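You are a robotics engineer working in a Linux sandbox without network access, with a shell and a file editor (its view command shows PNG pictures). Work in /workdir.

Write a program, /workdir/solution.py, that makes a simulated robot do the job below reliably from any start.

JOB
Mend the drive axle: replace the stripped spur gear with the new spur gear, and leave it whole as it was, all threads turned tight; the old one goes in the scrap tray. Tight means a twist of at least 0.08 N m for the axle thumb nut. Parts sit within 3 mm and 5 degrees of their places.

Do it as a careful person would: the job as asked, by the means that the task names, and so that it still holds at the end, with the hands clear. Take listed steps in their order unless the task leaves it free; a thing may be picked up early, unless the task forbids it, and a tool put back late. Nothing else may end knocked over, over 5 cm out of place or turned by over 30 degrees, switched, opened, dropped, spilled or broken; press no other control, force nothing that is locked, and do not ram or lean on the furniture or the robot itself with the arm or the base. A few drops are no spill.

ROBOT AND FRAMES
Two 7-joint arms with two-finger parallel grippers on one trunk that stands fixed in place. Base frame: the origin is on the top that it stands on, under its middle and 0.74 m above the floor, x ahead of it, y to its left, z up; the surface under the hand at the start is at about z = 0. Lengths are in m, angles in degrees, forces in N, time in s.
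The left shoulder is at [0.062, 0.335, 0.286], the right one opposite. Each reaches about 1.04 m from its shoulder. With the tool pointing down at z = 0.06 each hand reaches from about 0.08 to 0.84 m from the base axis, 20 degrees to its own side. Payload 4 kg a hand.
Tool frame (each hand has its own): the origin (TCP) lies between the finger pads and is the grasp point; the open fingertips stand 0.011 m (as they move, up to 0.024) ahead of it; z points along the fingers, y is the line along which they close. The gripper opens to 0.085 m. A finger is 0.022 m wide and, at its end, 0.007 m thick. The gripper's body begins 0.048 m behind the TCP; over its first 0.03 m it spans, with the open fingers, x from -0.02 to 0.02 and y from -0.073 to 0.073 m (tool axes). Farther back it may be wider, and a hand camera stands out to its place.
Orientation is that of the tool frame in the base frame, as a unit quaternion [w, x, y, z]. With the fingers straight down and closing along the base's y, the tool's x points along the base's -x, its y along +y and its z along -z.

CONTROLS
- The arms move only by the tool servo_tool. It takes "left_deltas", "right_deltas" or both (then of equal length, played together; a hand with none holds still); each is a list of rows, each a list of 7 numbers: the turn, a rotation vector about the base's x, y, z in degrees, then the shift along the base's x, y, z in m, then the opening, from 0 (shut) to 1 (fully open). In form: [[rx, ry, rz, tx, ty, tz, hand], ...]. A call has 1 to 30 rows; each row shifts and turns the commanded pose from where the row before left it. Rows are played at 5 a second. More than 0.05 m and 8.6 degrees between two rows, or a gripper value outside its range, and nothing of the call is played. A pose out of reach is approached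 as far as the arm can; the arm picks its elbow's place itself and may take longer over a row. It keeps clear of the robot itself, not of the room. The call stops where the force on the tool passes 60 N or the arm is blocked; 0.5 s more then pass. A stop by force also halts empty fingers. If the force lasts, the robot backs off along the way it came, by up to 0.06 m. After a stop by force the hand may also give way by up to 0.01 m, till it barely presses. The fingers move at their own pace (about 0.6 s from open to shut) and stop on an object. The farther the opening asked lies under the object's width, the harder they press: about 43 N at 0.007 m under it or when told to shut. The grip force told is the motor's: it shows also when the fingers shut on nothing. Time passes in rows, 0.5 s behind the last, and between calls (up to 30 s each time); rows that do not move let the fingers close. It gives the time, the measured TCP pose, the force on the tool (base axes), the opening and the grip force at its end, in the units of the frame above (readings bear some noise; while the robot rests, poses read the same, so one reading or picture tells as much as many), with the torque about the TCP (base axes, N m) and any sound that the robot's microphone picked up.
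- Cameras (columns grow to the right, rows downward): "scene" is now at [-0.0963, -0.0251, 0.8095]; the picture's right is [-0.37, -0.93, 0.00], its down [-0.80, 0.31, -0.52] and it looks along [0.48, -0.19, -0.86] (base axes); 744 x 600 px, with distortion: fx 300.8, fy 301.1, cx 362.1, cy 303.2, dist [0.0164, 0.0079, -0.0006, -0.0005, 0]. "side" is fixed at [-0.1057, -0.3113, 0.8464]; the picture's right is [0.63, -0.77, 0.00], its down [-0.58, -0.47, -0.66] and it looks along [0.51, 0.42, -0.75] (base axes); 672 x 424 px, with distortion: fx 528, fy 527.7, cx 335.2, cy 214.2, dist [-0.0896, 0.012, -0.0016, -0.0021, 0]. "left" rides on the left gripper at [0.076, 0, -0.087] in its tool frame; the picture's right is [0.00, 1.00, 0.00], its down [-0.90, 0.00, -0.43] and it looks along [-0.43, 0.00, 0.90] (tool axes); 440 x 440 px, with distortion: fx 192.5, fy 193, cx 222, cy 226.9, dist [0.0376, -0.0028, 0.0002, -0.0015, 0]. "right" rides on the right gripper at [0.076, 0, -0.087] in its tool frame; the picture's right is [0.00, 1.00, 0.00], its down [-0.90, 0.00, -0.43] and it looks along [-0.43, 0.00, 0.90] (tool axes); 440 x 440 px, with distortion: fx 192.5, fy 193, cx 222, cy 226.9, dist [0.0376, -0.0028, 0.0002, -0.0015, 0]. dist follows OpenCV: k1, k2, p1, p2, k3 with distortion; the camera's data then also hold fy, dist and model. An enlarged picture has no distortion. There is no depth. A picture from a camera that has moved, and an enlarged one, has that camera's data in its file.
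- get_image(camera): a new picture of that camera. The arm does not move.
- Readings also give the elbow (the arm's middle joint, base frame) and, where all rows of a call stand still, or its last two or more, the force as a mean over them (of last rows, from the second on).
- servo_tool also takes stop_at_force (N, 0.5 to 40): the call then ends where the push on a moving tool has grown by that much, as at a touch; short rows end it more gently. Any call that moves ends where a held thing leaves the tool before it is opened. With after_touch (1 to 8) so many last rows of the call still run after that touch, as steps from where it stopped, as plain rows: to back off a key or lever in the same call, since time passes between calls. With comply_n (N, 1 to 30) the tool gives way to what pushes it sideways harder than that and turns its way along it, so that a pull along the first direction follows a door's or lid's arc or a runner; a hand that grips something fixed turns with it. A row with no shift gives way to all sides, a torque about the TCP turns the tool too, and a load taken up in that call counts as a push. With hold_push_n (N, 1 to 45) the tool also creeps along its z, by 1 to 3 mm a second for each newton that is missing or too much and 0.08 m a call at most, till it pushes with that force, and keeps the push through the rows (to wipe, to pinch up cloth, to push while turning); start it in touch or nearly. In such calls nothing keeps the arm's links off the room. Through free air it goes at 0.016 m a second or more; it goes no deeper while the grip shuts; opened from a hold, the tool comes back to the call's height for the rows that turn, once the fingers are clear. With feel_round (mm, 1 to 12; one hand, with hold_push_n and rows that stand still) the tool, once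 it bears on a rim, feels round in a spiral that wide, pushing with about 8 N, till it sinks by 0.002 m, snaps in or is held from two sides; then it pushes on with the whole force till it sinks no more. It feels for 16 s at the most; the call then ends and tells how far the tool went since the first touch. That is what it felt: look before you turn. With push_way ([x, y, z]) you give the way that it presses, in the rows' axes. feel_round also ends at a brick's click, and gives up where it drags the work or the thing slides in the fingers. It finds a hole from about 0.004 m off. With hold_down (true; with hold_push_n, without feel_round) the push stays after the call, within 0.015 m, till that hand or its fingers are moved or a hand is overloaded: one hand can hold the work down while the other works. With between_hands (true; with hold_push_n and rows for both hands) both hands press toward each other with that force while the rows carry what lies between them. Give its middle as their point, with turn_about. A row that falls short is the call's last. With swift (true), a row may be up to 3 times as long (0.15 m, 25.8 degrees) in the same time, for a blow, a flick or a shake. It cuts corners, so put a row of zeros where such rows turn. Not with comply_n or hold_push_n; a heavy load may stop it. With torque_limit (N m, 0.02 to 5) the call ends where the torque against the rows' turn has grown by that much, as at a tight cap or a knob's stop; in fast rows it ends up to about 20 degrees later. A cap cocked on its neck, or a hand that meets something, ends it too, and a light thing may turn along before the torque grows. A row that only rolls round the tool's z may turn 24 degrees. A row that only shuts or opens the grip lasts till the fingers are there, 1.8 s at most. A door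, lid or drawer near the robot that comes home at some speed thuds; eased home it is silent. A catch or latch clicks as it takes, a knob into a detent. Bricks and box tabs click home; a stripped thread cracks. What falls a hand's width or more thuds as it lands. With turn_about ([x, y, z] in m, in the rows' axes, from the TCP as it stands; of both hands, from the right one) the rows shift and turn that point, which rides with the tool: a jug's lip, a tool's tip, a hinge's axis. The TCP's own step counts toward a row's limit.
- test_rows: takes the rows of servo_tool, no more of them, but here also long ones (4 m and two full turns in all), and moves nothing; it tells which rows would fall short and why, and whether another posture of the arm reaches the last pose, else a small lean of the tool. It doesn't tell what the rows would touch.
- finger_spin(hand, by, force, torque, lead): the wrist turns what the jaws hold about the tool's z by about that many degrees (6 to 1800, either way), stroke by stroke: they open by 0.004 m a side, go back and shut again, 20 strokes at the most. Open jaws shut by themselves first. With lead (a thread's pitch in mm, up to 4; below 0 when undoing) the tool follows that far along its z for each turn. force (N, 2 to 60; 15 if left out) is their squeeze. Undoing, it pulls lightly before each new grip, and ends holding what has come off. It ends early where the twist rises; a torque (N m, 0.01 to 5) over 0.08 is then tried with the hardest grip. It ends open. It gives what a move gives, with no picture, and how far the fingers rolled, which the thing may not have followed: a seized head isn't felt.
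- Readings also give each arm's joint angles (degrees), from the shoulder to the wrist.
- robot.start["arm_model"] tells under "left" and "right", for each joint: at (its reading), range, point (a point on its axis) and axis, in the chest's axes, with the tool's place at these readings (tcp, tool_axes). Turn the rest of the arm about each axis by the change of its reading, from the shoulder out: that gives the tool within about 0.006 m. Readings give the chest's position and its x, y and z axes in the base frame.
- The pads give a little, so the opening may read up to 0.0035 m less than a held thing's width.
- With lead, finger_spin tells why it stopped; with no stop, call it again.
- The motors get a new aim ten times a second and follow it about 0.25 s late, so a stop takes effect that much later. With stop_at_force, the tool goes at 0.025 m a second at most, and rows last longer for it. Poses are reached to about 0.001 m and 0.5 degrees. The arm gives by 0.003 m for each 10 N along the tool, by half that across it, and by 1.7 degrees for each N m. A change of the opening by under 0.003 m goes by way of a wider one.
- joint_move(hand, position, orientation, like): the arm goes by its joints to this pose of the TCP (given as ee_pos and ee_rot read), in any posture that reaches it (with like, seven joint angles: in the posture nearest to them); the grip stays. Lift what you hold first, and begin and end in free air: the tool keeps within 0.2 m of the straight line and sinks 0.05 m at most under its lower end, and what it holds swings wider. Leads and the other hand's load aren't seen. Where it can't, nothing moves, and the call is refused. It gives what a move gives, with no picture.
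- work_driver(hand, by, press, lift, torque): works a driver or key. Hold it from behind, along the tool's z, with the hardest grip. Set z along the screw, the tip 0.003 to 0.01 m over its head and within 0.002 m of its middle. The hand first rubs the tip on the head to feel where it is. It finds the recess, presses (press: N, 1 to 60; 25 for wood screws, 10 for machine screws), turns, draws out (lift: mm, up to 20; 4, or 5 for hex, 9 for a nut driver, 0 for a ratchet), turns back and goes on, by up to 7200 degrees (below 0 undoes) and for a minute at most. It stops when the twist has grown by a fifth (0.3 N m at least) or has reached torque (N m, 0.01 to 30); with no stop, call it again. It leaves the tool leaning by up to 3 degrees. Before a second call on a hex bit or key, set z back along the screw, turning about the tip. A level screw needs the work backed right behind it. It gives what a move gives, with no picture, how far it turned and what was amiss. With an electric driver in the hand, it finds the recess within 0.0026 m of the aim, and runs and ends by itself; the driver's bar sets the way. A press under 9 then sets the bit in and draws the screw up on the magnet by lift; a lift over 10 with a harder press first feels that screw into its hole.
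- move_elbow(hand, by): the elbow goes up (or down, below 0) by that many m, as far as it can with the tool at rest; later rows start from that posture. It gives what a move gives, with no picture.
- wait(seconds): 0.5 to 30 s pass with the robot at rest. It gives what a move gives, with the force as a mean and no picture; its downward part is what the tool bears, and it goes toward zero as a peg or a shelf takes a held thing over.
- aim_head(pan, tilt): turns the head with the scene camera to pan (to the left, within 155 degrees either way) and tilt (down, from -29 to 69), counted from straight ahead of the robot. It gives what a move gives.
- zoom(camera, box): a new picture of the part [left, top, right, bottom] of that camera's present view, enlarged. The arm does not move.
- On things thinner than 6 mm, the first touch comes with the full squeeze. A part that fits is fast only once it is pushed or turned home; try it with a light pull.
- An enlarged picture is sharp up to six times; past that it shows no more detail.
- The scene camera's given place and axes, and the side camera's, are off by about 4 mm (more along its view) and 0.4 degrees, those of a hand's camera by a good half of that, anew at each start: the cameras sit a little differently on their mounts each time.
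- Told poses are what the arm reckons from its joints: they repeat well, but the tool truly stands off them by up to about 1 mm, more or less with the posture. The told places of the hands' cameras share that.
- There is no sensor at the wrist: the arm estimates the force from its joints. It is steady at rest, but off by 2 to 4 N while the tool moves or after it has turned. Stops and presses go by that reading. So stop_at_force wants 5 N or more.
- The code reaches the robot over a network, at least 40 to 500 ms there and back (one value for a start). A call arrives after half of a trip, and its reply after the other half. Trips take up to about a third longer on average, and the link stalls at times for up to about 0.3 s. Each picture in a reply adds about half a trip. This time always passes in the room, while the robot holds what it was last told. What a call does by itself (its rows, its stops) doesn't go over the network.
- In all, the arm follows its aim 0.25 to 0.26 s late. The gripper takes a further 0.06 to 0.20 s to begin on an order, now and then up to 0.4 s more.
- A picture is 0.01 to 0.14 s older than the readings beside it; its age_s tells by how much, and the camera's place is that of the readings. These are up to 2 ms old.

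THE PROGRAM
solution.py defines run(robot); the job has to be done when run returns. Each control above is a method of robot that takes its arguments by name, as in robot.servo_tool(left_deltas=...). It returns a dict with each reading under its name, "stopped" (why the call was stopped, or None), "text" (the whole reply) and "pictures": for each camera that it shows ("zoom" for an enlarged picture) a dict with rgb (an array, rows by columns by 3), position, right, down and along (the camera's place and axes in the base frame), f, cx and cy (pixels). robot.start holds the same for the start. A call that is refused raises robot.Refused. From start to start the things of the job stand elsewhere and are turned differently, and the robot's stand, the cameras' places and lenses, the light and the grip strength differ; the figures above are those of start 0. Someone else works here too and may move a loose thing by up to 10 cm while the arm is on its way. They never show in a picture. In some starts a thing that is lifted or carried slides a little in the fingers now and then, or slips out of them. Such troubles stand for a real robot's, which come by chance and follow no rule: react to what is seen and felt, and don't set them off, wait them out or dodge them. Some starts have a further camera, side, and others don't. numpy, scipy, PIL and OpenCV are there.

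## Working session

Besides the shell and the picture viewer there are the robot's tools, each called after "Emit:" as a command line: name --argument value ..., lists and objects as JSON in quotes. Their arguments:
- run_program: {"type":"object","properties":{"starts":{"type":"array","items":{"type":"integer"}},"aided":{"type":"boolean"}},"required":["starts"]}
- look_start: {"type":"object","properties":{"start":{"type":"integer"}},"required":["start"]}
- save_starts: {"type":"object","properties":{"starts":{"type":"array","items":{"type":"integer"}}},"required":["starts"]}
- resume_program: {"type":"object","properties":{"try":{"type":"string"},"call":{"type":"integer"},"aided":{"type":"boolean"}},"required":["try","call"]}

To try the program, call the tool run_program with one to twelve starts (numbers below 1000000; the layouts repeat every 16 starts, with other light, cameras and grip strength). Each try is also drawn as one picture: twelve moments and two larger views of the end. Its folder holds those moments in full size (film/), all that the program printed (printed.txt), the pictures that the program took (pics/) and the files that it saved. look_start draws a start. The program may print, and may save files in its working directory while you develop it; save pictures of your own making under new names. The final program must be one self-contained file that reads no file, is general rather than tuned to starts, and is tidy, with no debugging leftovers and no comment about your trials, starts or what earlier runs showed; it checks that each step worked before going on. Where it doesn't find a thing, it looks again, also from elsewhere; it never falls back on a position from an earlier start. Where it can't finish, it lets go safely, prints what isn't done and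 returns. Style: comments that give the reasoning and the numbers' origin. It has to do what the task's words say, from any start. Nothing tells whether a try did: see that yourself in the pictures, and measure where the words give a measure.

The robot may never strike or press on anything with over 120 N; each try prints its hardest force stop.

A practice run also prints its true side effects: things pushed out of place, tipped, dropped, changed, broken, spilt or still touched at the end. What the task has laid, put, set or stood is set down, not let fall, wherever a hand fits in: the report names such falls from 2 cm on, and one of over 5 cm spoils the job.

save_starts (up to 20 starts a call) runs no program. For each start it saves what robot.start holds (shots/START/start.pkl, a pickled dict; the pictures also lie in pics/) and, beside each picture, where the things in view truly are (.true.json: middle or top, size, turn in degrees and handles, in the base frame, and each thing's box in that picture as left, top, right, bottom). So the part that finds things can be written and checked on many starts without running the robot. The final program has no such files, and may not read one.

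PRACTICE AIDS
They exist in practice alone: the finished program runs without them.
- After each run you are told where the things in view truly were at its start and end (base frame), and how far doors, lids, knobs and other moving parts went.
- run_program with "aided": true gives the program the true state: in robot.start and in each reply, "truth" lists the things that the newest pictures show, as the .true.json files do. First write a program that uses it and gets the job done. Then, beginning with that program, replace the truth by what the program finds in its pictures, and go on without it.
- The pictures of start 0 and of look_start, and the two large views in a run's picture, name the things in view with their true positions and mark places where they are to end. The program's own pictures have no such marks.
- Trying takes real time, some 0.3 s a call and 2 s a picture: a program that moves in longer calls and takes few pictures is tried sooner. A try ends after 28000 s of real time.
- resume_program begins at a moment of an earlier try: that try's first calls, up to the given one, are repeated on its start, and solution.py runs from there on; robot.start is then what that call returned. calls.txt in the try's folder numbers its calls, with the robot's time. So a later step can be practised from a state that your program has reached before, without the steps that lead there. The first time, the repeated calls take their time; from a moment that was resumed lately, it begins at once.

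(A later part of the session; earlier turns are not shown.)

```bash
cd /workdir; cat src/40_bench.py; sed -n 1,330p src/50_job.py
```

```text
# ---------------------------------------------------------------- the bench from above

# Points on the bench top, as far round the robot as the hands work.
CELL = 2 * MM
GRID = np.stack(np.meshgrid(np.arange(-0.1, 0.9, CELL), np.arange(-0.7, 0.7, CELL), [0.0], indexing="ij"), -1)[:, :, 0]
# The scrap tray's outer measures, and the thickness of its floor.
TRAY_SIZE = np.array([0.110, 0.100, 0.025])
TRAY_FLOOR = 0.004


def cells(points):
    index = np.round((np.asarray(points)[..., :2] - GRID[0, 0, :2]) / CELL).astype(int)
    return tuple(np.clip(index, 0, np.array(GRID.shape[:2]) - 1).T)


def distances(point):
    return np.linalg.norm((GRID - point)[..., :2], axis=-1)


def flatten(view, layer, z=0.0, outside=0.0):
    """A layer of a picture, laid out on the grid as if all that it shows were at height z."""
    pixels = np.clip(view.pixels(GRID + z * Z), -10, 2000).astype(np.float32)
    return cv2.remap(layer.astype(np.float32), pixels, None, cv2.INTER_LINEAR, borderValue=outside)


def depth_in(mask):
    """For each cell of a mask, its distance from the mask's border."""
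    return cv2.distanceTransform(mask.astype(np.uint8), cv2.DIST_L2, 5) * CELL


def drum(centre, radius, *levels):
    """Points round an upright cylinder, at these heights."""
    return np.array([at(centre, z) + radius * turn(Z, angle)[0] for z in levels for angle in range(0, 360, 30)])


def tray_faces(tray):
    """The corners of the tray's bottom and of each of its walls."""
    corners = np.array([(x, y, z) for x in (-0.5, 0.5) for y in (-0.5, 0.5) for z in (0, 1)])
    return [tray.place(corners[corners[:, axis] == end] * TRAY_SIZE)
            for axis, end in ((2, 0), (0, -0.5), (0, 0.5), (1, -0.5), (1, 0.5))]


def in_tray(tray, point, margin=0.0):
    return bool((np.abs(tray.inverse().place(point)) < TRAY_SIZE / 2 - margin)[:2].all())


def cover(view, solids):
    """The pixels that these solids (convex sets of points) take up."""
    mask = np.zeros(view.size[::-1], np.uint8)
    for solid in solids:
        cv2.fillConvexPoly(mask, cv2.convexHull(np.clip(view.pixels(solid), -5000, 5000).astype(np.int32)), 1)
    return mask


def spot_tray(view, *in_front):
    """The scrap tray is the one strongly green patch of its size; None if there is none.

    Its outline scores 1 if it is full of green and has none round it, as a green mat would.
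    Solids in front of it count neither way, so with those a lower score must do.
    """
    red, green, blue = cv2.split(cv2.GaussianBlur(np.log(view.rgb.astype(np.float32) + 10), (0, 0), 1.5))
    greenness = green - (red + blue) / 2
    level = 0.7 * TRAY_SIZE[2]  # its outline is mostly the rim, partly the foot
    seen = flatten(view, 1 - cover(view, in_front), level) * view.shows(GRID + level * Z)
    # Green means 20 to 30 % more of it than the picture's own colour cast has.
    patch = seen * flatten(view, np.clip((greenness - np.median(greenness) - 0.18) / 0.1, 0, 1), level)
    offsets = np.stack([*np.mgrid[-50:51, -50:51] * CELL, np.zeros((101, 101))], -1)
    best = Fit(None, 0.15 if in_front else 0.35)
    for yaw in range(0, 180, 6):
        beyond = (np.abs(offsets @ turn(Z, yaw)) - TRAY_SIZE / 2)[..., :2].max(axis=-1)
        inside = np.interp(beyond, [-0.02, -0.012, -0.003, 0.003], [0.1, 1, 1, 0])  # things may lie in its middle
        border = 0.5 * (np.abs(beyond - 0.012) < 0.009)
        scores = (cv2.filter2D(patch, -1, 2 * inside - border) - cv2.filter2D(seen, -1, inside)) / inside.sum()
        cell = np.unravel_index(np.argmax(scores), scores.shape)
        if scores[cell] > best.match:
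            best = Fit(Pose(turn(Z, yaw), GRID[cell]), scores[cell])
    LOG("tray", round(float(best.match), 2), best.pose and best.pose.origin / MM)
    return best.pose


@cache
def hand_points(opening):
    """Points under the fingers, the gripper, its camera and the wrist, and on the line of sight, in tool axes."""
    pad, tip = opening / 2, fingertip(opening)
    finger = [(pad, tip), (pad + 0.007, tip), (pad + 0.018, tip - 0.025), (pad + 0.03, tip - 0.04)]
    points = [(x, side * y, z) for x in (-0.011, 0, 0.011) for side in (-1, 1) for y, z in finger]
    points += [(x, y, -0.048) for x in (-0.02, 0, 0.02) for y in np.linspace(-0.065, 0.065, 13)]
    points += [(x, y, -0.068) for x in (0.05, 0.065, 0.08, 0.097) for y in np.linspace(-0.025, 0.025, 5)]
    points += [(0.025, 0, -0.013), (0.05, 0, -0.05)]
    wrist = [drum(ZERO, 0.04, -0.078), drum(ZERO, 0.05, -0.12, -0.16, -0.2, -0.25), drum(ZERO, 0.11, -0.31)]
    return np.vstack([points, *wrist])


class Bench:
    """Where a wide picture shows bare bench, and how high all else may stand.

    The bench is plain, so it is the largest region without edges.  Of the rest only the
    outline is known; it is taken to rise from there as steeply as the leaning leaflet does,
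    2.5 in 1.  Known solids are entered as they are, and what is hidden stays as it was before.
    """

    def __init__(self, view, solids, arms, before):
        limbs = []
        for arm in arms:  # an arm is up to 0.12 m thick
            joints, _, tool = arm.links(arm.reading("joint angles"))
            chain = [at(joints[0], 0.03), *joints, tool.origin, tool.place(arm.camera.origin * 1.25)]
            ends = [drum(end, 0.06, end[2] - 0.03, end[2] + 0.04) for end in chain]
            limbs += [np.vstack(pair) for pair in zip(ends, ends[1:])]
        hidden = cover(view, solids + limbs)
        hidden = depth_in(flatten(view, hidden) < 0.5) < 0.008
        edginess = flatten(view, cv2.GaussianBlur(view.strength, (0, 0), 1.5), outside=9.0)
        plain = edginess < max(view.grain, FAINTEST_EDGE)
        # Keeping 5 mm off all edges closes the gaps in faint outlines.
        regions, _ = ndimage.label(depth_in(plain & ~hidden) > 0.005)
        self.bare = regions == 1 + np.argmax(np.bincount(regions.ravel(), minlength=2)[1:])
        self.room = depth_in(self.bare)
        self.taken = np.where(hidden, before.taken if before else False, ~self.bare)
        self.free = np.where(hidden, before.free if before else False, self.bare)
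        # The robot keeps its hands this far from its own trunk and the arms' columns.
        self.solids = solids + [drum(ZERO, 0.075, 0.25)] + [drum(arm.shoulder, 0.095, 0.25) for arm in arms]
        self.clear(ZERO, 0)

    def clear(self, centre, radius):
        """Work out the heights, leaving out what the hand is reaching for."""
        within = distances(centre) < radius
        self.free |= within
        self.taken &= ~within
        self.solids = [solid for solid in self.solids if any(apart(point, centre) > radius for point in solid)]
        self.unknown = self.taken * 2.5 * np.maximum(depth_in(~self.free) - 0.005, 0)
        heights = self.unknown.astype(np.float32)
        for solid in sorted(self.solids, key=lambda solid: solid[:, 2].max()):
            outline = cv2.convexHull(np.stack(cells(solid)[::-1], 1).astype(np.int32))
            cv2.fillConvexPoly(heights, outline, float(solid[:, 2].max()))
        # All is grown by the 4 mm that the head's camera may be off.
        self.heights = cv2.dilate(heights, cv2.getStructuringElement(cv2.MORPH_ELLIPSE, (5, 5)))

    def crowding(self, tool, opening, heights=None):
        """How deep the hand would reach into things at this pose.

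        From 0.025 m on the depth tells no more, so each point that is in that deep adds 1 mm instead.
        """
        points = tool.place(hand_points(round(opening, 3)))
        depths = np.clip((self.heights if heights is None else heights)[cells(points)] - points[:, 2], 0, 0.025)
        return float(depths.max() + MM * ((depths / 0.025) ** 2).sum())

    def bars(self, start, tool, opening):
        """Whether something tall stands in the way from a point across to above a pose."""
        way = [Pose(tool.axes, at(point, TRAVEL)) for point in np.linspace(start, tool.origin, 6)[2:]]
        return any(self.crowding(pose, opening, self.unknown) > 0.02 for pose in way)


# ---------------------------------------------------------------- the job

# width: the opening that holds a part; waist: how high over its foot the pads bear;
# depth: how far the fingertips reach past that, which keeps them just off what lies beneath.
Grip = namedtuple("Grip", "width waist depth")
# seat: the height of its foot on the axle, which the drawings add up to;
# tilts: how it can lie once it has fallen over, on its side or on two of its rims.
Part = namedtuple("Part", "name shape seat tilts grip")
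NUT = Part("thumb nut", NUT_SHAPE, 0.1162, (90, 180), Grip(0.0173, 0.0067, 0.0057))
CONE = Part("thrust cone", CONE_SHAPE, 0.102, (90, 117, 180), Grip(0.0157, 0.006, 0.0016))
WHEEL = Part("foam wheel", WHEEL_SHAPE, 0.072, (90, 180), Grip(0.0517, 0.017, 0.010))
HUB = Part("drive hub", HUB_SHAPE, 0.060, (117, 180), Grip(0.0175, 0.0075, 0.003))
OLD_GEAR = Part("stripped gear", GEAR_SHAPE, 0.050, (22, 90, 158, 180), Grip(0.0477, 0.005, 0.004))
NEW_GEAR = OLD_GEAR._replace(name="new gear")
SMALL = (NUT, CONE, HUB)
FLANGE = Grip(0.0277, 0.0015, 0.003)  # a fallen hub's flange would be in the way of any other grip

TIP = SHAFT_SHAPE.height
PLATE = 0.004  # the thickness of the clamp's plate
PITCH = 0.8  # mm, an M5 thread
THREAD_START = NUT.seat + 6 * PITCH * MM  # the nut rests here, six turns up, before it is turned
TOLERANCE = 3 * MM  # how near its place the job wants a part
TIGHT = 0.16  # N m: twice what is asked, and less than makes the fingers slip round the nut
PALM = 0.048  # the gripper's body begins this far behind the TCP
HALF_FINGER = 0.011
PLAY = 0.014  # the fingers open this much wider than a part
WIDE = 0.38  # the head surveys the bench this far round the axle
RIGHTS_ITSELF = 30  # let go on its rim with no more tilt than this, each part tips onto its foot
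ON_SIDE = 85  # the tilt at which a part is laid down between two quarter turns
TWISTS = range(-120, 121, 15)
LEANS = (-40, -24, -12, 0, 12, 24, 40, 54)  # further than the outer two, camera or wrist would meet the bench


def from_afar(part):
    return FAR_GEAR_SHAPE if part.shape is GEAR_SHAPE else part.shape


def standing_lean(part, hold):
    """The tool's lean at which a part so held is upright; scrap may as well lie upside down."""
    up = hold.axes[:, 2]
    return wrap(math.degrees(math.atan2(up[0], -up[2])), 180 if part is OLD_GEAR else 360)


def feasible(lean):
    return float(np.clip(lean, LEANS[0], LEANS[-1]))


def grasp(grip, pose, yaw, lean=0.0, floor=-1.0):
    """The tool's pose for gripping a part, with no corner of a finger under the height floor."""
    axes = attitude(yaw, lean)
    waist = pose.place(grip.waist * Z)
    sine, cosine, room = abs(axes[2, 0]), -axes[2, 2], waist[2] - floor
    # Short of room, first reach less deep, then take the part nearer to the pads' low corner.
    depth = min(grip.depth, max((room - HALF_FINGER * sine) / cosine, 2.5 * MM))
    aside = np.clip(HALF_FINGER - (room - depth * cosine) / sine, 0, HALF_FINGER - 2 * MM) if lean else 0.0
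    tips = waist + depth * axes[:, 2] + math.copysign(aside, lean) * axes[:, 0]
    tips[2] = max(tips[2], floor + HALF_FINGER * sine)
    return Pose(axes, tips - fingertip(grip.width) * axes[:, 2])


def rests(part, point):
    """The ways a part can lie at a point: upright, fallen over in any direction, or upside down."""
    ways = [pose.axes for pose in spins(part.shape, Pose(UPRIGHT, point), 5)]
    step = int(math.degrees(2.2 * MM / part.shape.radius))  # a fit takes hold from about 1 mm off at the rim
    ways += [turn(Z, yaw) @ turn(Y, tilt) for tilt in part.tilts for yaw in range(0, 360, step if tilt < 180 else 360)]
    return [resting(part.shape, axes, point) for axes in ways]


def tumbled(part, view, centre, near, far):
    """The best fit of a part at any tilt, on the level of a centre and between near and far off it."""
    step = 20 if part in SMALL else 10
    ways = [turn(Z, yaw) @ turn(Y, tilt) for tilt in range(0, 181, step)
            for yaw in np.linspace(0, 360, 1 + int(360 / step * math.sin(math.radians(tilt))), endpoint=False)]
    ranked = slide_to_match(from_afar(part), view, [resting(part.shape, axes, centre) for axes in ways], far)
    poses = [pose for pose, _ in ranked if near <= apart(middle_of(part.shape, pose), centre) < far]
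    return best_of(locate(part.shape, view, pose, 3 * MM, False, 10) for pose in poses[:6])


def has_colour(part, view, pose):
    """Whether a wide picture has the part's colour there, judged against the bench's grey.

    The nut is red, the hub purple, the wheel black and yellow, the cone bare metal;
    the new gear is light and the stripped one dark.
    """
    mask = cover(view, [pose.place(part.shape.hull)])
    if not mask.any():
        return False
    bench = np.median(view.rgb[::8, ::8], axis=(0, 1))
    red, green, blue = (np.median(view.rgb[mask > 0], axis=0) + 5) / (bench + 5)
    grey = max(red, green, blue) < 1.5 * min(red, green, blue)
    return {NUT: red > 1.8 * max(green, blue), HUB: blue > 1.4 * green, WHEEL: blue < 0.5, CONE: grey,
            NEW_GEAR: grey and green > 0.7, OLD_GEAR: green < 0.7}[part]


class Job:
    """What is known of the bench and the parts, and the steps of the work."""

    def __init__(self, robot):
        self.robot = robot
        self.arms = [Arm(robot, "left"), Arm(robot, "right")]
        self.worker = self.arm = None  # the one that works on the axle, and the one that is over the bench now
        self.head, self.head_error = robot.start["pictures"]["scene"], ZERO
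        self.axle = self.tray = self.bench = self.lost_at = None
        self.centre = self.first_view = None  # where the head's wide pictures aim, and the first of them
        self.loose = {}  # where each part that is off the axle was last seen
        self.spins = {}  # how the holes of the gear and of the wheel stood on the axle
        self.held = self.hold = None  # the part in the hand, and its pose in the tool's axes
        self.square = False  # whether it sits well enough to go onto the shaft
        self.chosen, self.shunned = None, []  # the latest planned pose of the tool, and those that failed

    @property
    def shelf(self):
        """The top of the wide parts on the axle."""
        return HUB.seat if WHEEL in (self.held, *self.loose) else WHEEL.seat + WHEEL_SHAPE.height

    def park(self):
        """Raise the arm from over the axle, where it came down and so has a free way."""
        if not self.arm.parked:
            self.arm.travel(self.over_axle())
            self.arm.park()

    def use(self, arm):
        """The arms take turns over the bench, so that neither is in the other's way."""
        if arm is not self.arm:
            self.park()
            self.arm = arm
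        return arm

    # Looking about

    def overview(self, point, radius):
        local = camera_pose(self.head).inverse().place(point)
        view = View(enlarge(self.robot, "scene", self.head, local, radius))
        view.eye = view.eye + self.head_error
        return view

    def survey(self, *solids):
        """Map the bench anew from the head's picture, with these solids on it besides axle and tray."""
        view = self.overview(self.centre, WIDE)
        self.tray = spot_tray(view) or self.tray
        centre = self.axle.origin
        # The clamp's plate and its body, the wide parts on the axle, and the slim ones.
        solids = [*solids, drum(centre, 0.064, 0, PLATE), drum(centre, 0.036, 0, 0.032),
                  drum(centre, 0.027, 0, self.shelf + 2 * MM), drum(centre, 0.009, 0, TIP)]
        self.bench = Bench(view, solids + (tray_faces(self.tray) if self.tray else []), self.arms, self.bench)
        return view

    def view_from_above(self, point):
        """A wide picture with the hand's camera right over a point, or else from over the axle."""
        arm = self.use(self.worker)
        ways = (attitude(arm.outward(point) + twist) for twist in (0, 60, -60, 110, -110))
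        poses = (Pose(axes, at(point - axes @ arm.camera.origin, 0.22)) for axes in ways)
        arm.travel(next(filter(self.accessible, poses), self.over_axle(0.26)))
        return arm.look(at(point, 0), 0.24)

    def accessible(self, tool, opening=WIDEST):
        if self.arm.parked:  # ways are tested from the posture that the arm is in
            self.arm.travel(self.over_axle())
        return not self.bench.bars(self.arm.aim.origin, tool, opening) and self.arm.reaches(tool)

    def find_axle(self):
        for pan in (0, -40, 40):
            self.robot.aim_head(pan=pan, tilt=62)
            self.head = self.robot.get_image(camera="scene")["pictures"]["scene"]
            fits = scan(AXLE_SHAPE, self.overview(turn(Z, pan) @ X * 0.3, WIDE))
            if fits and fits[0].match > MATCH_ANYWHERE - 0.05:  # the black foam's edges are faint
                return fits[0].pose
        raise Trouble("the axle is not to be seen")

    def prepare(self):
        """Find the axle, choose the arm, and gauge that hand's camera on the axle."""
        for arm in self.arms:
            arm.park()
        self.axle = self.find_axle()
        self.centre = self.axle.origin
        self.first_view = self.survey()
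        self.worker = self.arm = min(self.arms, key=lambda arm: arm.strain(self.centre))
        self.arm.travel(self.over_axle(0.22))
        self.calibrate()
        # The close look tells how far off the head's camera is.
        self.head_error = self.head_error + self.axle.origin - self.centre
        self.first_view.eye = self.first_view.told.origin + self.head_error

    def over_axle(self, z=TRAVEL, twist=0.0):
        return Pose(attitude(self.arm.outward(self.axle.origin) + twist), at(self.axle.origin, z))

    def circle_axle(self, mark):
        """Pictures of the axle from five sides, each with a mark on the axle as given in the camera's axes."""
        arm = self.arm
        arm.fingers(WIDEST)
        for z, twist, back in ((0.22, 0, 0), (TRAVEL, 0, 0.06), (0.16, 70, 0), (0.16, -70, 0), (0.16, 0, 0)):
            pose = self.over_axle(z, twist)
            arm.move(pose.shifted(-back * pose.axes[:, 0]))
            arm.rest()
            view = arm.look(self.axle.origin + mark, 0.045)
            fit = locate(AXLE_SHAPE, view, self.axle, 0.025, level=False)
            if fit.match < 0.4:  # no better than chance
                raise Trouble("the hand's camera does not show the axle")
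            self.axle = fit.pose.at_height(0)
            yield view, view.told.inverse().place(fit.pose.origin + mark)

    def calibrate(self):
        """The axle stands still while the hand turns over it: that gives it and the camera's mount."""
        arm, mark = self.arm, 0.11 * Z
        arm.mount = np.zeros(6)
        views, seen = zip(*self.circle_axle(mark))
        spread = np.array([2, 2, 3, 0.3, 0.3, 0.3])  # by so many mm and degrees a hand's camera may be off

        def misses(x):
            found = [view.correct(x[:6]).eye + view.axes @ point for view, point in zip(views, seen)]
            return np.r_[0.2 * x[:6] / spread, ((found - self.axle.origin - mark) / MM - at(x[6:], 0)).ravel()]

        # First the marks are brought together, then the edges of all the pictures at once.
        first = np.r_[least_squares(misses, np.zeros(8)).x, 0]

        def place(x):
            for view in views:
                view.correct((first + x)[:6])
            return Pose(self.axle.axes @ turn(Z, x[8]), self.axle.origin + at((first + x)[6:8], 0) * MM)

        fit, x = refine(AXLE_SHAPE, views, place, [*spread, 3, 3, 5])
        if fit.match < 0.3:  # the arm's own error, up to 1 mm, keeps them from agreeing fully
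            raise Trouble("the pictures of the axle do not agree")
        arm.mount = (first + x)[:6]
        last = locate(AXLE_SHAPE, views[-1], fit.pose, 2 * MM).pose
        self.axle = Pose(UPRIGHT, at(last.origin, 0))

    def on_axle(self, part):
        """The pose of a part on the shaft, at whatever height; None if it is not there."""
        arm = self.use(self.worker)
        arm.travel(self.over_axle())
        arm.fingers(WIDEST)
        arm.rest()
        shape = stacked([(part.shape, part.seat)], [(SHAFT_SHAPE, 0)])
        view = arm.look(at(self.axle.origin, (part.seat + TIP + part.shape.height) / 2), part.shape.radius + 0.02)
        poses = [pose for lift in np.arange(0, TIP - part.seat, 2 * MM)
                 for pose in spins(shape, self.axle.at_height(lift), 5)]
        pose = max(poses, key=lambda pose: view.sweep(shape, pose, 4)[0])
        fit = refine(shape, [view], lambda x: Pose(turn(Z, x[3]) @ pose.axes, pose.origin + x[:3] * MM),
                     [0.3, 0.3, 3, 5])[0]
        top = self.height_of(view, fit.pose.origin + (part.seat + part.shape.height) * Z)
        LOG("on_axle", part.name, round(fit.match, 2), (fit.pose.origin - self.axle.origin) / MM, round((top - part.seat - part.shape.height) / MM, 2))
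        return Pose(fit.pose.axes, at(self.axle.origin, top - part.shape.height)) if fit.match > MATCH_NEARBY else None

    def height_of(self, view, point):
        """The height at which the line of sight to a point passes the axle; it is surer than the depth."""
        ray, gap = point - view.eye, self.axle.origin - view.eye
        return view.eye[2] + ray[2] * (ray[:2] @ gap[:2]) / (ray[:2] @ ray[:2])

    def views_about(self, point, first=None):
        """Wide pictures, one after the other: the head's, then the hand's from over several places."""
        if first is None:
            self.park()
        yield first or self.survey()
        yield self.view_from_above(point)
        for bearing in (0, 90, 270, 180):
            way = turn(Z, heading(self.axle.origin) + bearing) @ X
            yield self.view_from_above(self.axle.origin + way * (0.15 if bearing % 180 else 0.04))

    def floor_at(self, point):
        if apart(point, self.axle.origin) < 0.045:
            return at(point, PLATE)
        return at(point, TRAY_FLOOR if self.tray and in_tray(self.tray, point) else 0)

    def sightings(self, part, first=None):
        """The places on the bench where wide pictures seem to show a part, as they turn up.

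        A standing part is known by its edges.  One that has fallen over is just a patch of its
        size and colour; the head's picture tells which patches are new since the start.
        """
        last = at(self.loose.get(part, self.lost_at or self.axle).origin, 0)
        shape = from_afar(part)
        taken = [middle_of(other.shape, pose) for other, pose in self.loose.items() if other is not part]
        for view in self.views_about(last, first):
            def possible(pose):
                free = all(apart(pose.origin, point) > 0.012 for point in taken)
                return (free and apart(pose.origin, self.axle.origin) > 0.025
                        and self.bench.unknown[cells(pose.origin)] < 0.1 and has_colour(part, view, pose))

            def likely(pose):  # far from the axle, a patch or a small thing rather belongs to another job
                return possible(pose) and apart(pose.origin, self.axle.origin) < 0.28

            fits = scan(shape, view, possible if shape.radius > 0.01 else likely)
            standing = [pose for pose, match in fits if match > MATCH_ANYWHERE]
            fallen = (filter(possible, patches(shape, view, view.marks(self.first_view))) if view.tool is None
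                      else filter(likely, patches(shape, view, view.marks())))
            for pose in standing[:2] + sorted(fallen, key=lambda pose: apart(pose.origin, last))[:4]:
                if possible(pose):
                    LOG("sighted", part.name, (pose.origin / MM).round(), len(standing))
                    taken.append(pose.origin)
                    yield pose
        raise Trouble(f"the {part.name} is not to be found within reach")

    def find_tray(self, first):
        for view in self.views_about(self.tray.origin if self.tray else self.axle.origin, first):
            tray = spot_tray(view)
            if tray:
                self.tray = tray
                return
        raise Trouble("the scrap tray is not to be seen")

    def take_stock(self):
        """Nothing is taken apart before the new gear and the tray are known to be there."""
        self.find_tray(self.first_view)
        self.loose[NEW_GEAR] = next(self.sightings(NEW_GEAR, self.first_view))

    def study(self, part, poses):
        """Which of these poses, and just where, a close look shows a part in; None if in none."""
        shape = from_afar(part)
        self.arm.rest()
        view = self.arm.look(middle_of(shape, poses[0]), shape.radius + 0.022)
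        best = {}
        for pose, _ in slide_to_match(shape, view, poses, 0.015):
            best.setdefault(round(tilt_of(pose.axes)), []).append(pose)
        fits = [locate(part.shape, view, pose, 3 * MM, lean=3 if tilt % 90 else 0.01)
                for tilt, ranked in best.items() for pose in ranked[:4 if tilt % 180 else 1]]
        LOG("pick", part.name, [(round(f.match, 2), round(tilt_of(f.pose.axes)), round(heading(f.pose.axes[:, 2]))) for f in fits])
        # The ends of a part on its side look much alike; if it was laid so, that settles a close decision.
        laid = at(self.loose[part].axes[:, 2], 0) if part in self.loose else ZERO
        fit = max(fits, key=lambda fit: fit.match + 0.04 * laid @ fit.pose.axes[:, 2])
        if fit.match < MATCH_ANYWHERE:  # it may lean on something, or lie in a crack
            floor = self.floor_at(middle_of(shape, poses[0]))
            odd = tumbled(part, view, floor, 0, 0.015)
            LOG("pick odd", round(odd.match, 2), odd.pose and round(tilt_of(odd.pose.axes)))
            if odd.match > max(MATCH_ANYWHERE, fit.match + 0.1):
                return grounded(shape, view, odd.pose, floor[2])
        return fit.pose if fit.match > MATCH_NEARBY else None
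```

```bash
cd /workdir; sed -n 330,808p src/50_job.py
```

```text
    # Gripping

    def choose(self, plans, opening):
        """The first pose of the cheapest plan (cost, tool poses) that has room and is within reach.

        A cost of 1 is worth 1 mm of crowding; the map errs on the safe side by about 8 mm.
        """
        arm, known = self.arm, {}

        def cost(tool):
            crowding = self.bench.crowding(tool, opening) / MM
            failed = sum(apart(tool.origin, other.origin) < 0.02 and swing(tool, other) < 25 for other in self.shunned)
            return crowding + 4 * max(crowding - 8, 0) + (arm.twist(tool) / 60) ** 2 + 6 * failed

        def possible(tool):
            if id(tool) not in known:
                known[id(tool)] = self.accessible(tool, opening)
            return known[id(tool)]

        distinct = {id(tool): tool for _, tools in plans for tool in tools}
        costs = {key: cost(tool) for key, tool in distinct.items()}
        for _, tools in sorted(plans, key=lambda plan: plan[0] + sum(costs[id(tool)] for tool in plan[1])):
            if all(map(possible, tools)):
                LOG("choose", arm.side, (tools[0].origin / MM).round(), round(_, 1), [(round(arm.twist(t)), round(standing_lean(NUT, t.inverse())), round(self.bench.crowding(t, opening) / MM, 1)) for t in tools], len(known))
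                self.chosen = tools[0]
                return tools[0]
        raise OutOfReach("the place is out of reach")

    def descend(self, tool):
        """Down through free air; a hand that leans far or has little room goes by feel."""
        if tilt_of(tool.axes) > 150 and not self.bench.crowding(tool, self.arm.opening):
            self.arm.move(tool, 0.025)
        elif self.arm.move(tool, 5 * MM, 12):
            raise Trouble("something is in the hand's way")

    def reach_down(self, tool, clear):
        """Down to a pose: briskly till clear above it, then feeling the way."""
        arm = self.arm
        self.descend(tool.shifted(clear * Z))
        arm.settle()
        if arm.lower(tool.origin[2]) and arm.aim.origin[2] > tool.origin[2] + 4 * MM:
            raise Trouble("something is in the fingers' way")

    def grip(self, part, pose, grip, leeway=3 * MM):
        """Shut the fingers on a part; the opening tells whether they have it."""
        self.arm.fingers(grip.width - leeway - 7 * MM)  # 7 mm under its width gives the full squeeze
        if abs(self.arm.opening - grip.width) > leeway:
            raise Trouble(f"the fingers missed the {part.name}")
        self.held, self.hold = part, self.arm.tool.inverse().then(pose)
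        self.square = tilt_of(self.hold.axes) > 172
        self.loose.pop(part, None)

    def carried(self):
        return self.arm.tool.then(self.hold)

    def check_hold(self):
        """See how the part now sits in the fingers; it may have slid."""
        arm, shape = self.arm, self.held.shape
        if not arm.gripping:
            raise Trouble(f"the {self.held.name} slipped out")
        view = arm.look(middle_of(shape, self.carried()), shape.radius + 0.014)
        expected = view.tool.then(self.hold)
        fit, leaning = (locate(shape, view, expected, 8 * MM, False, lean) for lean in (0.01, 4))
        # A single picture tells a lean to about 2 degrees only; less than that is left alone.
        if tilt_of(expected.axes.T @ leaning.pose.axes) > 2.5 and leaning.match > fit.match:
            fit = leaning
        LOG("hold", self.held.name, round(fit.match, 2), view.tool.inverse().then(fit.pose).origin / MM, "was", self.hold.origin / MM, "axis", np.degrees((view.tool.axes.T @ leaning.pose.axes)[:2, 2]), fit is leaning)
        # A fainter match will do where it only confirms that the part has stayed in its place.
        stayed = np.linalg.norm(fit.pose.origin - expected.origin) < 3 * MM
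        seen = fit.match > MATCH_IN_HAND - 0.1 * stayed
        if seen:
            self.hold = view.tool.inverse().then(fit.pose)
        self.square = seen and tilt_of(self.hold.axes) > 168  # over the axle the hand can lean by 12 degrees

    def release(self, play=PLAY):
        """The fingers open a little first: a part that has yet to settle is guided between them."""
        width = self.arm.opening
        for gap in (4 * MM, play):
            self.arm.fingers(width + gap)
        self.held = None
        self.arm.rise()

    def pull_off(self, part, pose):
        """Draw a part up and off the shaft."""
        arm = self.arm
        self.spins.setdefault(part.shape, heading(pose.axes[:, 0]))
        if part is NUT:
            self.unscrew(pose)
        else:
            tool = (self.gear_grasp(part, pose) if part.shape is GEAR_SHAPE
                    else grasp(part.grip, pose, arm.outward(pose.origin)))
            arm.fingers(part.grip.width + PLAY)
            arm.travel(tool)
            self.reach_down(tool, part.shape.height + 4 * MM)
            arm.settle()
            self.grip(part, pose, part.grip)
        clear = arm.aim.shifted(max(TIP + 8 * MM - self.carried().origin[2], MM) * Z)
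        if part is WHEEL:
            self.draw_off_hub(clear)
        else:
            self.draw(clear)

    def draw(self, tool):
        """Move the held part along the shaft, without forcing it."""
        if self.arm.move(tool, 5 * MM, 25):
            raise Trouble(f"the {self.held.name} sticks on the axle")

    def draw_off_hub(self, tool):
        """Held 1 mm off centre, the wheel drags the hub up with it by the hub's spigot.

        So it is stirred round just over that spigot, 7 mm long, and the hub slides back as the
        wheel passes the centre.  From the top, the camera sees whether the hub has stayed.
        """
        arm, hub = self.arm, self.axle.at_height(HUB.seat)
        low = arm.aim.shifted(0.01 * Z)
        for _ in range(4):
            self.draw(low)
            arm.stir()
            self.draw(tool)
            if has_colour(HUB, arm.look(hub.origin, 0.03), hub):
                return
        raise Trouble("the hub comes up with the wheel")

    def gear_grasp(self, part, pose):
        """Upright, the palm would meet the shaft before the fingers were round the gear.

        Leaning by 24 degrees, it passes 0.01 m beside it.  The same lean must do in the tray.
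        """
        self.survey()
        self.bench.clear(pose.origin, 0.05)
        self.bench.clear(self.tray.origin, 0.05)
        plans = []
        for lean in (24, -24):
            here = [grasp(part.grip, pose, self.arm.outward(pose.origin) + twist, lean) for twist in TWISTS]
            there = self.tray_plans(part, here[0].inverse().then(pose))
            plans += [(cost + (lean < 0), [first, second]) for first in here for cost, [second] in there]
        return self.choose(plans, part.grip.width + PLAY)

    def bench_grasp(self, part, pose):
        """The grip and the tool's pose for a loose part: one that lets it be stood up, if need be."""
        tilt = tilt_of(pose.axes)
        grip = FLANGE if part is HUB and tilt > 45 else part.grip
        floor = self.floor_at(pose.origin)[2] + (grip.waist - grip.depth if tilt < 5 else MM)
        if tilt > 5:  # in a crack it lies up to 2.5 mm lower than it seems
            grip = grip._replace(depth=max(grip.depth, 4 * MM))
        yaws = [self.arm.outward(pose.origin) + twist for twist in TWISTS]
        if 5 < tilt < 175:  # the fingers must close across its axis
            yaws = [heading(pose.axes[:, 2]), heading(-pose.axes[:, 2])]
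        plans = []
        for yaw in yaws:
            for lean in LEANS:
                tool = grasp(grip, pose, yaw, lean, floor)
                needed = standing_lean(part, tool.inverse().then(pose))
                short = abs(needed - feasible(needed))
                cost = short / 3 if short <= RIGHTS_ITSELF else 25 + max(short - 90, 0)
                cost += 15 * (abs(needed) > 5)  # it would have to be set down and gripped anew
                plans.append((cost + (abs(lean) + abs(needed)) / 6 + (lean / 40) ** 2, [tool]))
        return grip, self.choose(plans, grip.width + PLAY)

    def pick_up(self, part, pose):
        """Take a part from the bench, looking again at each stage in case it has been moved."""
        arm, shape = self.arm, part.shape
        place = self.floor_at(middle_of(shape, pose))
        self.survey(pose.place(shape.hull))
        self.bench.clear(place, shape.radius + 0.01)
        _, above = self.bench_grasp(part, Pose(UPRIGHT, place))
        arm.fingers(part.grip.width + 2 * PLAY)
        arm.travel(above)
        self.descend(above.shifted((0.045 + shape.radius) * Z))  # clear of it, however it lies
        pose = self.study(part, rests(part, place))
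        if pose and apart(middle_of(shape, pose), place) > 0.008:  # at the search's border a wrong pose may win
            pose = self.study(part, rests(part, self.floor_at(middle_of(shape, pose))))
        if pose is None:
            return False
        self.loose[part] = pose
        grip, tool = self.bench_grasp(part, pose)
        arm.fingers(grip.width + PLAY)
        if swing(tool, above) > 20:
            arm.travel(tool)
        clear = np.ptp(pose.place(shape.hull)[:, 2]) + 4 * MM
        self.descend(tool.shifted(clear * Z))
        seen = self.study(part, [pose])
        if seen is None:
            return False
        self.reach_down(tool.shifted(at(middle_of(shape, seen) - middle_of(shape, pose), 0)), clear)
        self.grip(part, seen, grip)
        arm.move(arm.aim.shifted(0.015 * Z), 0.01)
        return True

    def pick_off_shelf(self, part):
        """Take a small part that has fallen onto the wheel or the gear; tells whether it lay there."""
        arm, centre = self.arm, at(self.axle.origin, self.shelf)
        pose, match = tumbled(part, arm.look(centre, 0.04), centre, 0.008, WHEEL_SHAPE.radius)
        LOG("shelf", part.name, round(match, 2), pose and ((middle_of(part.shape, pose) - centre) / MM, round(tilt_of(pose.axes))))
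        if match < MATCH_ANYWHERE - 0.1:  # the shaft may hide some of it
            return False
        # However it lies, it is 11 to 28 mm wide.  The fingers close past the shaft, not toward it.
        grip, outward = Grip(0.019, part.shape.height / 2, 0.005), arm.outward(centre)
        yaw = outward + wrap(heading(middle_of(part.shape, pose) - centre) - outward, 180)
        arm.fingers(2 * part.shape.radius + PLAY)
        self.reach_down(grasp(grip, pose, yaw, floor=self.shelf + MM), 0.03)
        self.grip(part, pose, grip, 0.01)
        self.square = False
        self.draw(arm.aim.at_height(TRAVEL))
        return True

    def take(self, part, pose):
        """Pick a part up with a hand that reaches it; tells whether one did and found it there.

        Strained by over 0.13 m, the working arm is nearly stretched out, so the other goes first.
        """
        for arm in sorted(self.arms, key=lambda arm: arm.strain(pose.origin) + 0.13 * (arm is not self.worker)):
            self.use(arm)
            with suppress(OutOfReach):
                return self.pick_up(part, pose)
        return False

    def fetch(self, part):
        """Get a part into a hand from wherever it is."""
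        if self.held is part or (part in self.loose and self.take(part, self.loose[part])):
            return
        if part not in self.loose:
            pose = self.on_axle(part)
            if pose:
                return self.pull_off(part, pose)
            if part in SMALL and self.pick_off_shelf(part):
                return
        for pose in self.sightings(part):
            if self.take(part, pose):
                return

    def obtain(self, part, square):
        """Get a part into the working hand, squarely if asked; till then it is set down and taken anew.

        The other hand's camera is not gauged: up to 4 mm off, it does for a grip, but not for a bore.
        """
        for _ in range(6):
            self.fetch(part)
            if self.arm is self.worker and (self.square or not square):
                return
            self.set_aside(part)
        raise Trouble(f"the {part.name} cannot be gripped properly")

    # Putting

    def laying(self, part, hold, point, twist, lean):
        """The tool's pose at which a part so held, or a finger beside it, comes to bear at a point."""
        axes = attitude(self.arm.outward(point) + twist, lean)
        tool = resting(part.shape, axes @ hold.axes, point).then(hold.inverse())
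        corner = tool.origin[2] + fingertip(part.grip.width) * axes[2, 2] - HALF_FINGER * abs(axes[2, 0])
        return tool.shifted(max(point[2] - corner, 0) * Z)

    def set_down(self, tool, play=PLAY):
        """Lower the held part till it bears, and only then let go."""
        arm, part = self.arm, self.held
        self.descend(tool.shifted(0.036 * Z))  # even the wheel may have been moved there meanwhile
        if not arm.lower(tool.origin[2] - 0.012) or arm.aim.origin[2] > tool.origin[2] + 0.012:
            raise Trouble(f"the {part.name} does not come to rest")
        if not arm.gripping:
            raise Trouble(f"the {part.name} slipped out")
        self.loose[part] = self.carried()
        self.release(play)

    def free_spots(self, radius, count):
        """Places on bare bench, near the axle but clear of all that is tall, each with its cost."""
        self.survey()
        bench = self.bench
        # Wanted: 0.035 m round the part for the fingers, 0.09 m for the gripper's body, an easy reach.
        cost = 30 * (distances(self.axle.origin) + 30 * np.maximum(radius + 0.035 - bench.room, 0)
                     + 4 * np.maximum(0.09 - depth_in(bench.heights < 0.1), 0)
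                     + 15 * np.maximum(self.arm.strain(GRID), self.worker.strain(GRID)))
        for _ in range(count):
            cell = np.unravel_index(np.argmin(cost), cost.shape)
            yield cost[cell], GRID[cell]
            cost[distances(GRID[cell]) < 0.04] = np.inf

    def set_aside(self, part):
        """Stand a part on the bench.  One that cannot be turned that far at once is laid on its side."""
        self.fetch(part)
        self.check_hold()
        needed = standing_lean(part, self.hold)
        on_side = abs(needed - feasible(needed)) > RIGHTS_ITSELF + 5
        lean = feasible(needed - on_side * math.copysign(ON_SIDE, needed))
        plans = []
        for cost, spot in self.free_spots(part.shape.radius, 4 if self.square else 14):
            # Unless it is the same as this one, the next grip needs room as well.
            regrips = [grasp(part.grip, Pose(UPRIGHT, spot), self.arm.outward(spot) + twist)
                       for twist in TWISTS[::2] if not self.square]
            for twist in TWISTS:
                tool = self.laying(part, self.hold, spot, twist, lean)
                if on_side:
                    laid = tool.then(self.hold)
                    regrips = [grasp(part.grip, laid, heading(way * laid.axes[:, 2]), -40 * way, MM) for way in (1, -1)]
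                plans += [(cost + 20, [tool])] + [(cost, [tool, regrip]) for regrip in regrips]
        tool = self.choose(plans, self.arm.opening + PLAY)
        self.arm.travel(tool)
        self.set_down(tool)

    def tray_plans(self, part, hold):
        """Flat and in the middle is best, but close to the shoulder the arm needs some leeway."""
        middle = at(self.tray.origin, TRAY_FLOOR)
        out, flat = turn(Z, self.arm.outward(middle)) @ X * MM, standing_lean(part, hold)
        return [(abs(off) + shift / 3, [self.laying(part, hold, middle + shift * out, twist, flat + off)])
                for twist in TWISTS for off in (0, -10, 10, -20, 20) for shift in (0, 12)]

    def scrap(self, part):
        """Lay a part in the middle of the scrap tray, unless it lies there already."""
        arm = self.worker
        if part in self.loose and self.scrapped():
            return
        self.obtain(part, square=False)
        self.check_hold()
        self.find_tray(self.survey())
        self.bench.clear(self.tray.origin, 0.05)
        tool = self.choose(self.tray_plans(part, self.hold), arm.opening + PLAY)
        arm.travel(tool)
        arm.rest()
        tray = spot_tray(arm.look(self.tray.origin, 0.18), self.carried().place(part.shape.hull))
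        if tray is None:
            raise Trouble("the scrap tray is no longer there")
        tool, self.tray = tool.shifted(tray.origin - self.tray.origin), tray
        arm.travel(tool)
        self.set_down(tool, 8 * MM)  # opened wider, the fingers' linkages would meet the rim
        if not self.scrapped():
            raise Trouble(f"the {part.name} does not lie in the tray")

    def scrapped(self):
        """Whether a look from above shows a gear flat on the tray's floor."""
        self.find_tray(self.view_from_above(self.tray.origin))
        view, middle = self.arm.look(self.tray.origin, 0.08), at(self.tray.origin, TRAY_FLOOR)
        poses = [resting(GEAR_SHAPE, turn(Y, tilt), middle) for tilt in (0, 180)]
        fit = best_of(locate(FAR_GEAR_SHAPE, view, pose, 0.04) for pose in poses)
        LOG("scrapped", round(fit.match, 2), self.tray.inverse().place(fit.pose.origin) / MM)
        return fit.match > MATCH_NEARBY and in_tray(self.tray, fit.pose.origin, 0.018)

    def presenting(self, foot):
        """The tool's pose that has the held part upright at a point, with its holes as they were."""
        axes = attitude(self.arm.outward(foot), standing_lean(self.held, self.hold))
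        shape = self.held.shape
        if shape.period:
            axes = turn(Z, wrap(self.spins[shape] - heading(axes @ self.hold.axes[:, 0]), shape.period)) @ axes
        return Pose(axes, foot - axes @ self.hold.origin)

    def slide_on(self, level):
        """Lower the held part over the shaft till its foot is at this level."""
        arm, part = self.arm, self.held
        start = at(self.axle.origin, TIP + 8 * MM)
        arm.travel(self.presenting(start))
        for _ in range(2):  # the second look catches a slide during the first correction
            self.check_hold()
            if not self.square:
                raise Trouble(f"the {part.name} sits askew in the fingers")
            arm.move(self.presenting(start), 0.01)
            arm.settle()
        # The palm must stay over the shaft's tip, so a gear slides the last few millimetres alone.
        lowest = TIP - PALM + 1.5 * MM
        for _ in range(5):  # it may catch on the tip, the shaft's shoulder or the part beneath
            arm.lower(max(lowest, arm.tool.origin[2] + level - 6 * MM - self.carried().origin[2]))
            self.check_hold()
            LOG("slide_on", part.name, round((self.carried().origin[2] - level) / MM, 1), (self.carried().origin - self.axle.origin)[:2] / MM)
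            if self.carried().origin[2] < level + 2.5 * MM or arm.tool.origin[2] < lowest + 1.5 * MM:
                return
            arm.feel()
        self.square = False  # the next attempt is to begin with a new grip
        raise Trouble(f"the {part.name} does not go onto the axle")

    def seated(self, part, level):
        pose = self.on_axle(part)
        return pose is not None and pose.origin[2] < level + TOLERANCE

    def mount(self, part):
        """Put a part on the axle, and see that it sits at its height."""
        level = THREAD_START if part is NUT else part.seat
        if self.held or part in self.loose or not self.seated(part, level):
            self.obtain(part, square=True)
            self.slide_on(level)
            self.release()
            if not self.seated(part, level):
                raise Trouble(f"the {part.name} is not seated")
        if part is NUT:
            self.screw_on()

    # The thread

    def reach_nut(self, pose, twist):
        """Set the open fingers round the nut, with the wrist turned back by half a stroke."""
        if pose is None:
            raise Trouble("the nut is not on the axle")
        self.arm.fingers(NUT.grip.width + PLAY)
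        self.reach_down(grasp(NUT.grip, pose, self.arm.outward(pose.origin) + twist), NUT_SHAPE.height + 3 * MM)
        self.arm.settle()

    def unscrew(self, pose):
        """Turn the nut till it comes away in the fingers, centring them anew every 2.5 turns."""
        arm = self.arm
        for _ in range(8):
            self.reach_nut(pose, -60)
            hold = arm.tool.inverse().then(pose)
            if "come off" in arm.spin(-900, lead=-PITCH, force=25):
                return self.grip(NUT, arm.tool.then(hold), NUT.grip)
            pose = self.on_axle(NUT)
        raise Trouble("the nut does not come off")

    def screw_on(self):
        """Run the nut down.  It is tight once it sits at its height and twice resists the torque."""
        pose, resisted = self.on_axle(NUT), 0
        for _ in range(9):
            self.reach_nut(pose, 60)
            stopped = self.arm.spin(90 if resisted else 900, lead=PITCH, force=20, torque=TIGHT)
            resisted = resisted + 1 if "torque" in stopped else 0
            pose = self.on_axle(NUT)
            if resisted == 2:
                if pose is None or pose.origin[2] > NUT.seat + TOLERANCE / 2:
                    self.fetch(NUT)
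                    raise Trouble("the nut jammed before it was home")
                return
        raise Trouble("the nut does not become tight")

    # The whole

    def recover(self):
        """Get clear after a trouble; a part that is still in the fingers stays there."""
        arm = self.arm
        if arm is None:
            return
        self.shunned += [self.chosen] if self.chosen else []
        arm.rest()
        if self.held and not arm.gripping:
            self.held, self.lost_at = None, arm.tool
        if self.held is None:
            arm.fingers(arm.opening + PLAY / 2)
        arm.rise()

    def persist(self, step, *parts):
        """Do a step, with up to five further attempts; these avoid the poses that have failed."""
        self.chosen, self.shunned = None, []
        for left in range(5, -1, -1):
            try:
                if left < 5:
                    self.recover()
                return step(*parts)
            except (Trouble, self.robot.Refused) as trouble:
                if not left:
                    raise
                print(f"Trying again: {trouble}.")

    def steps(self):
        return [("find the axle", self.prepare), ("find the new gear and the scrap tray", self.take_stock),
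                *((f"take off the {part.name}", self.set_aside, part) for part in (NUT, CONE, WHEEL, HUB)),
                ("lay the stripped gear in the scrap tray", self.scrap, OLD_GEAR),
                *((f"put on the {part.name}", self.mount, part) for part in (NEW_GEAR, HUB, WHEEL, CONE, NUT)),
                ("see that the stripped gear is still in the tray", self.scrap, OLD_GEAR)]

    def withdraw(self):
        """Put down what is still held, and raise the hand clear of the work."""
        if self.held:
            self.set_aside(self.held)
        if self.arm:
            self.recover()
            self.arm.rise(0.28)


def run(robot):
    job = Job(robot)
    steps = job.steps()
    try:
        while steps:
            LOG("=====", steps[0][0])
            job.persist(*steps[0][1:])
            steps.pop(0)
        print("The axle is mended and the stripped gear lies in the scrap tray.")
    except Exception as fault:  # whatever it is, the hand must still let go safely
        print(f"Stopped: {fault}. Not done: {'; '.join(step[0] for step in steps)}.")
        LOG(traceback.format_exc())
    try:
        job.persist(job.withdraw)
    except (Trouble, robot.Refused) as trouble:
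        print(f"The hand is not clear: {trouble}.")
```

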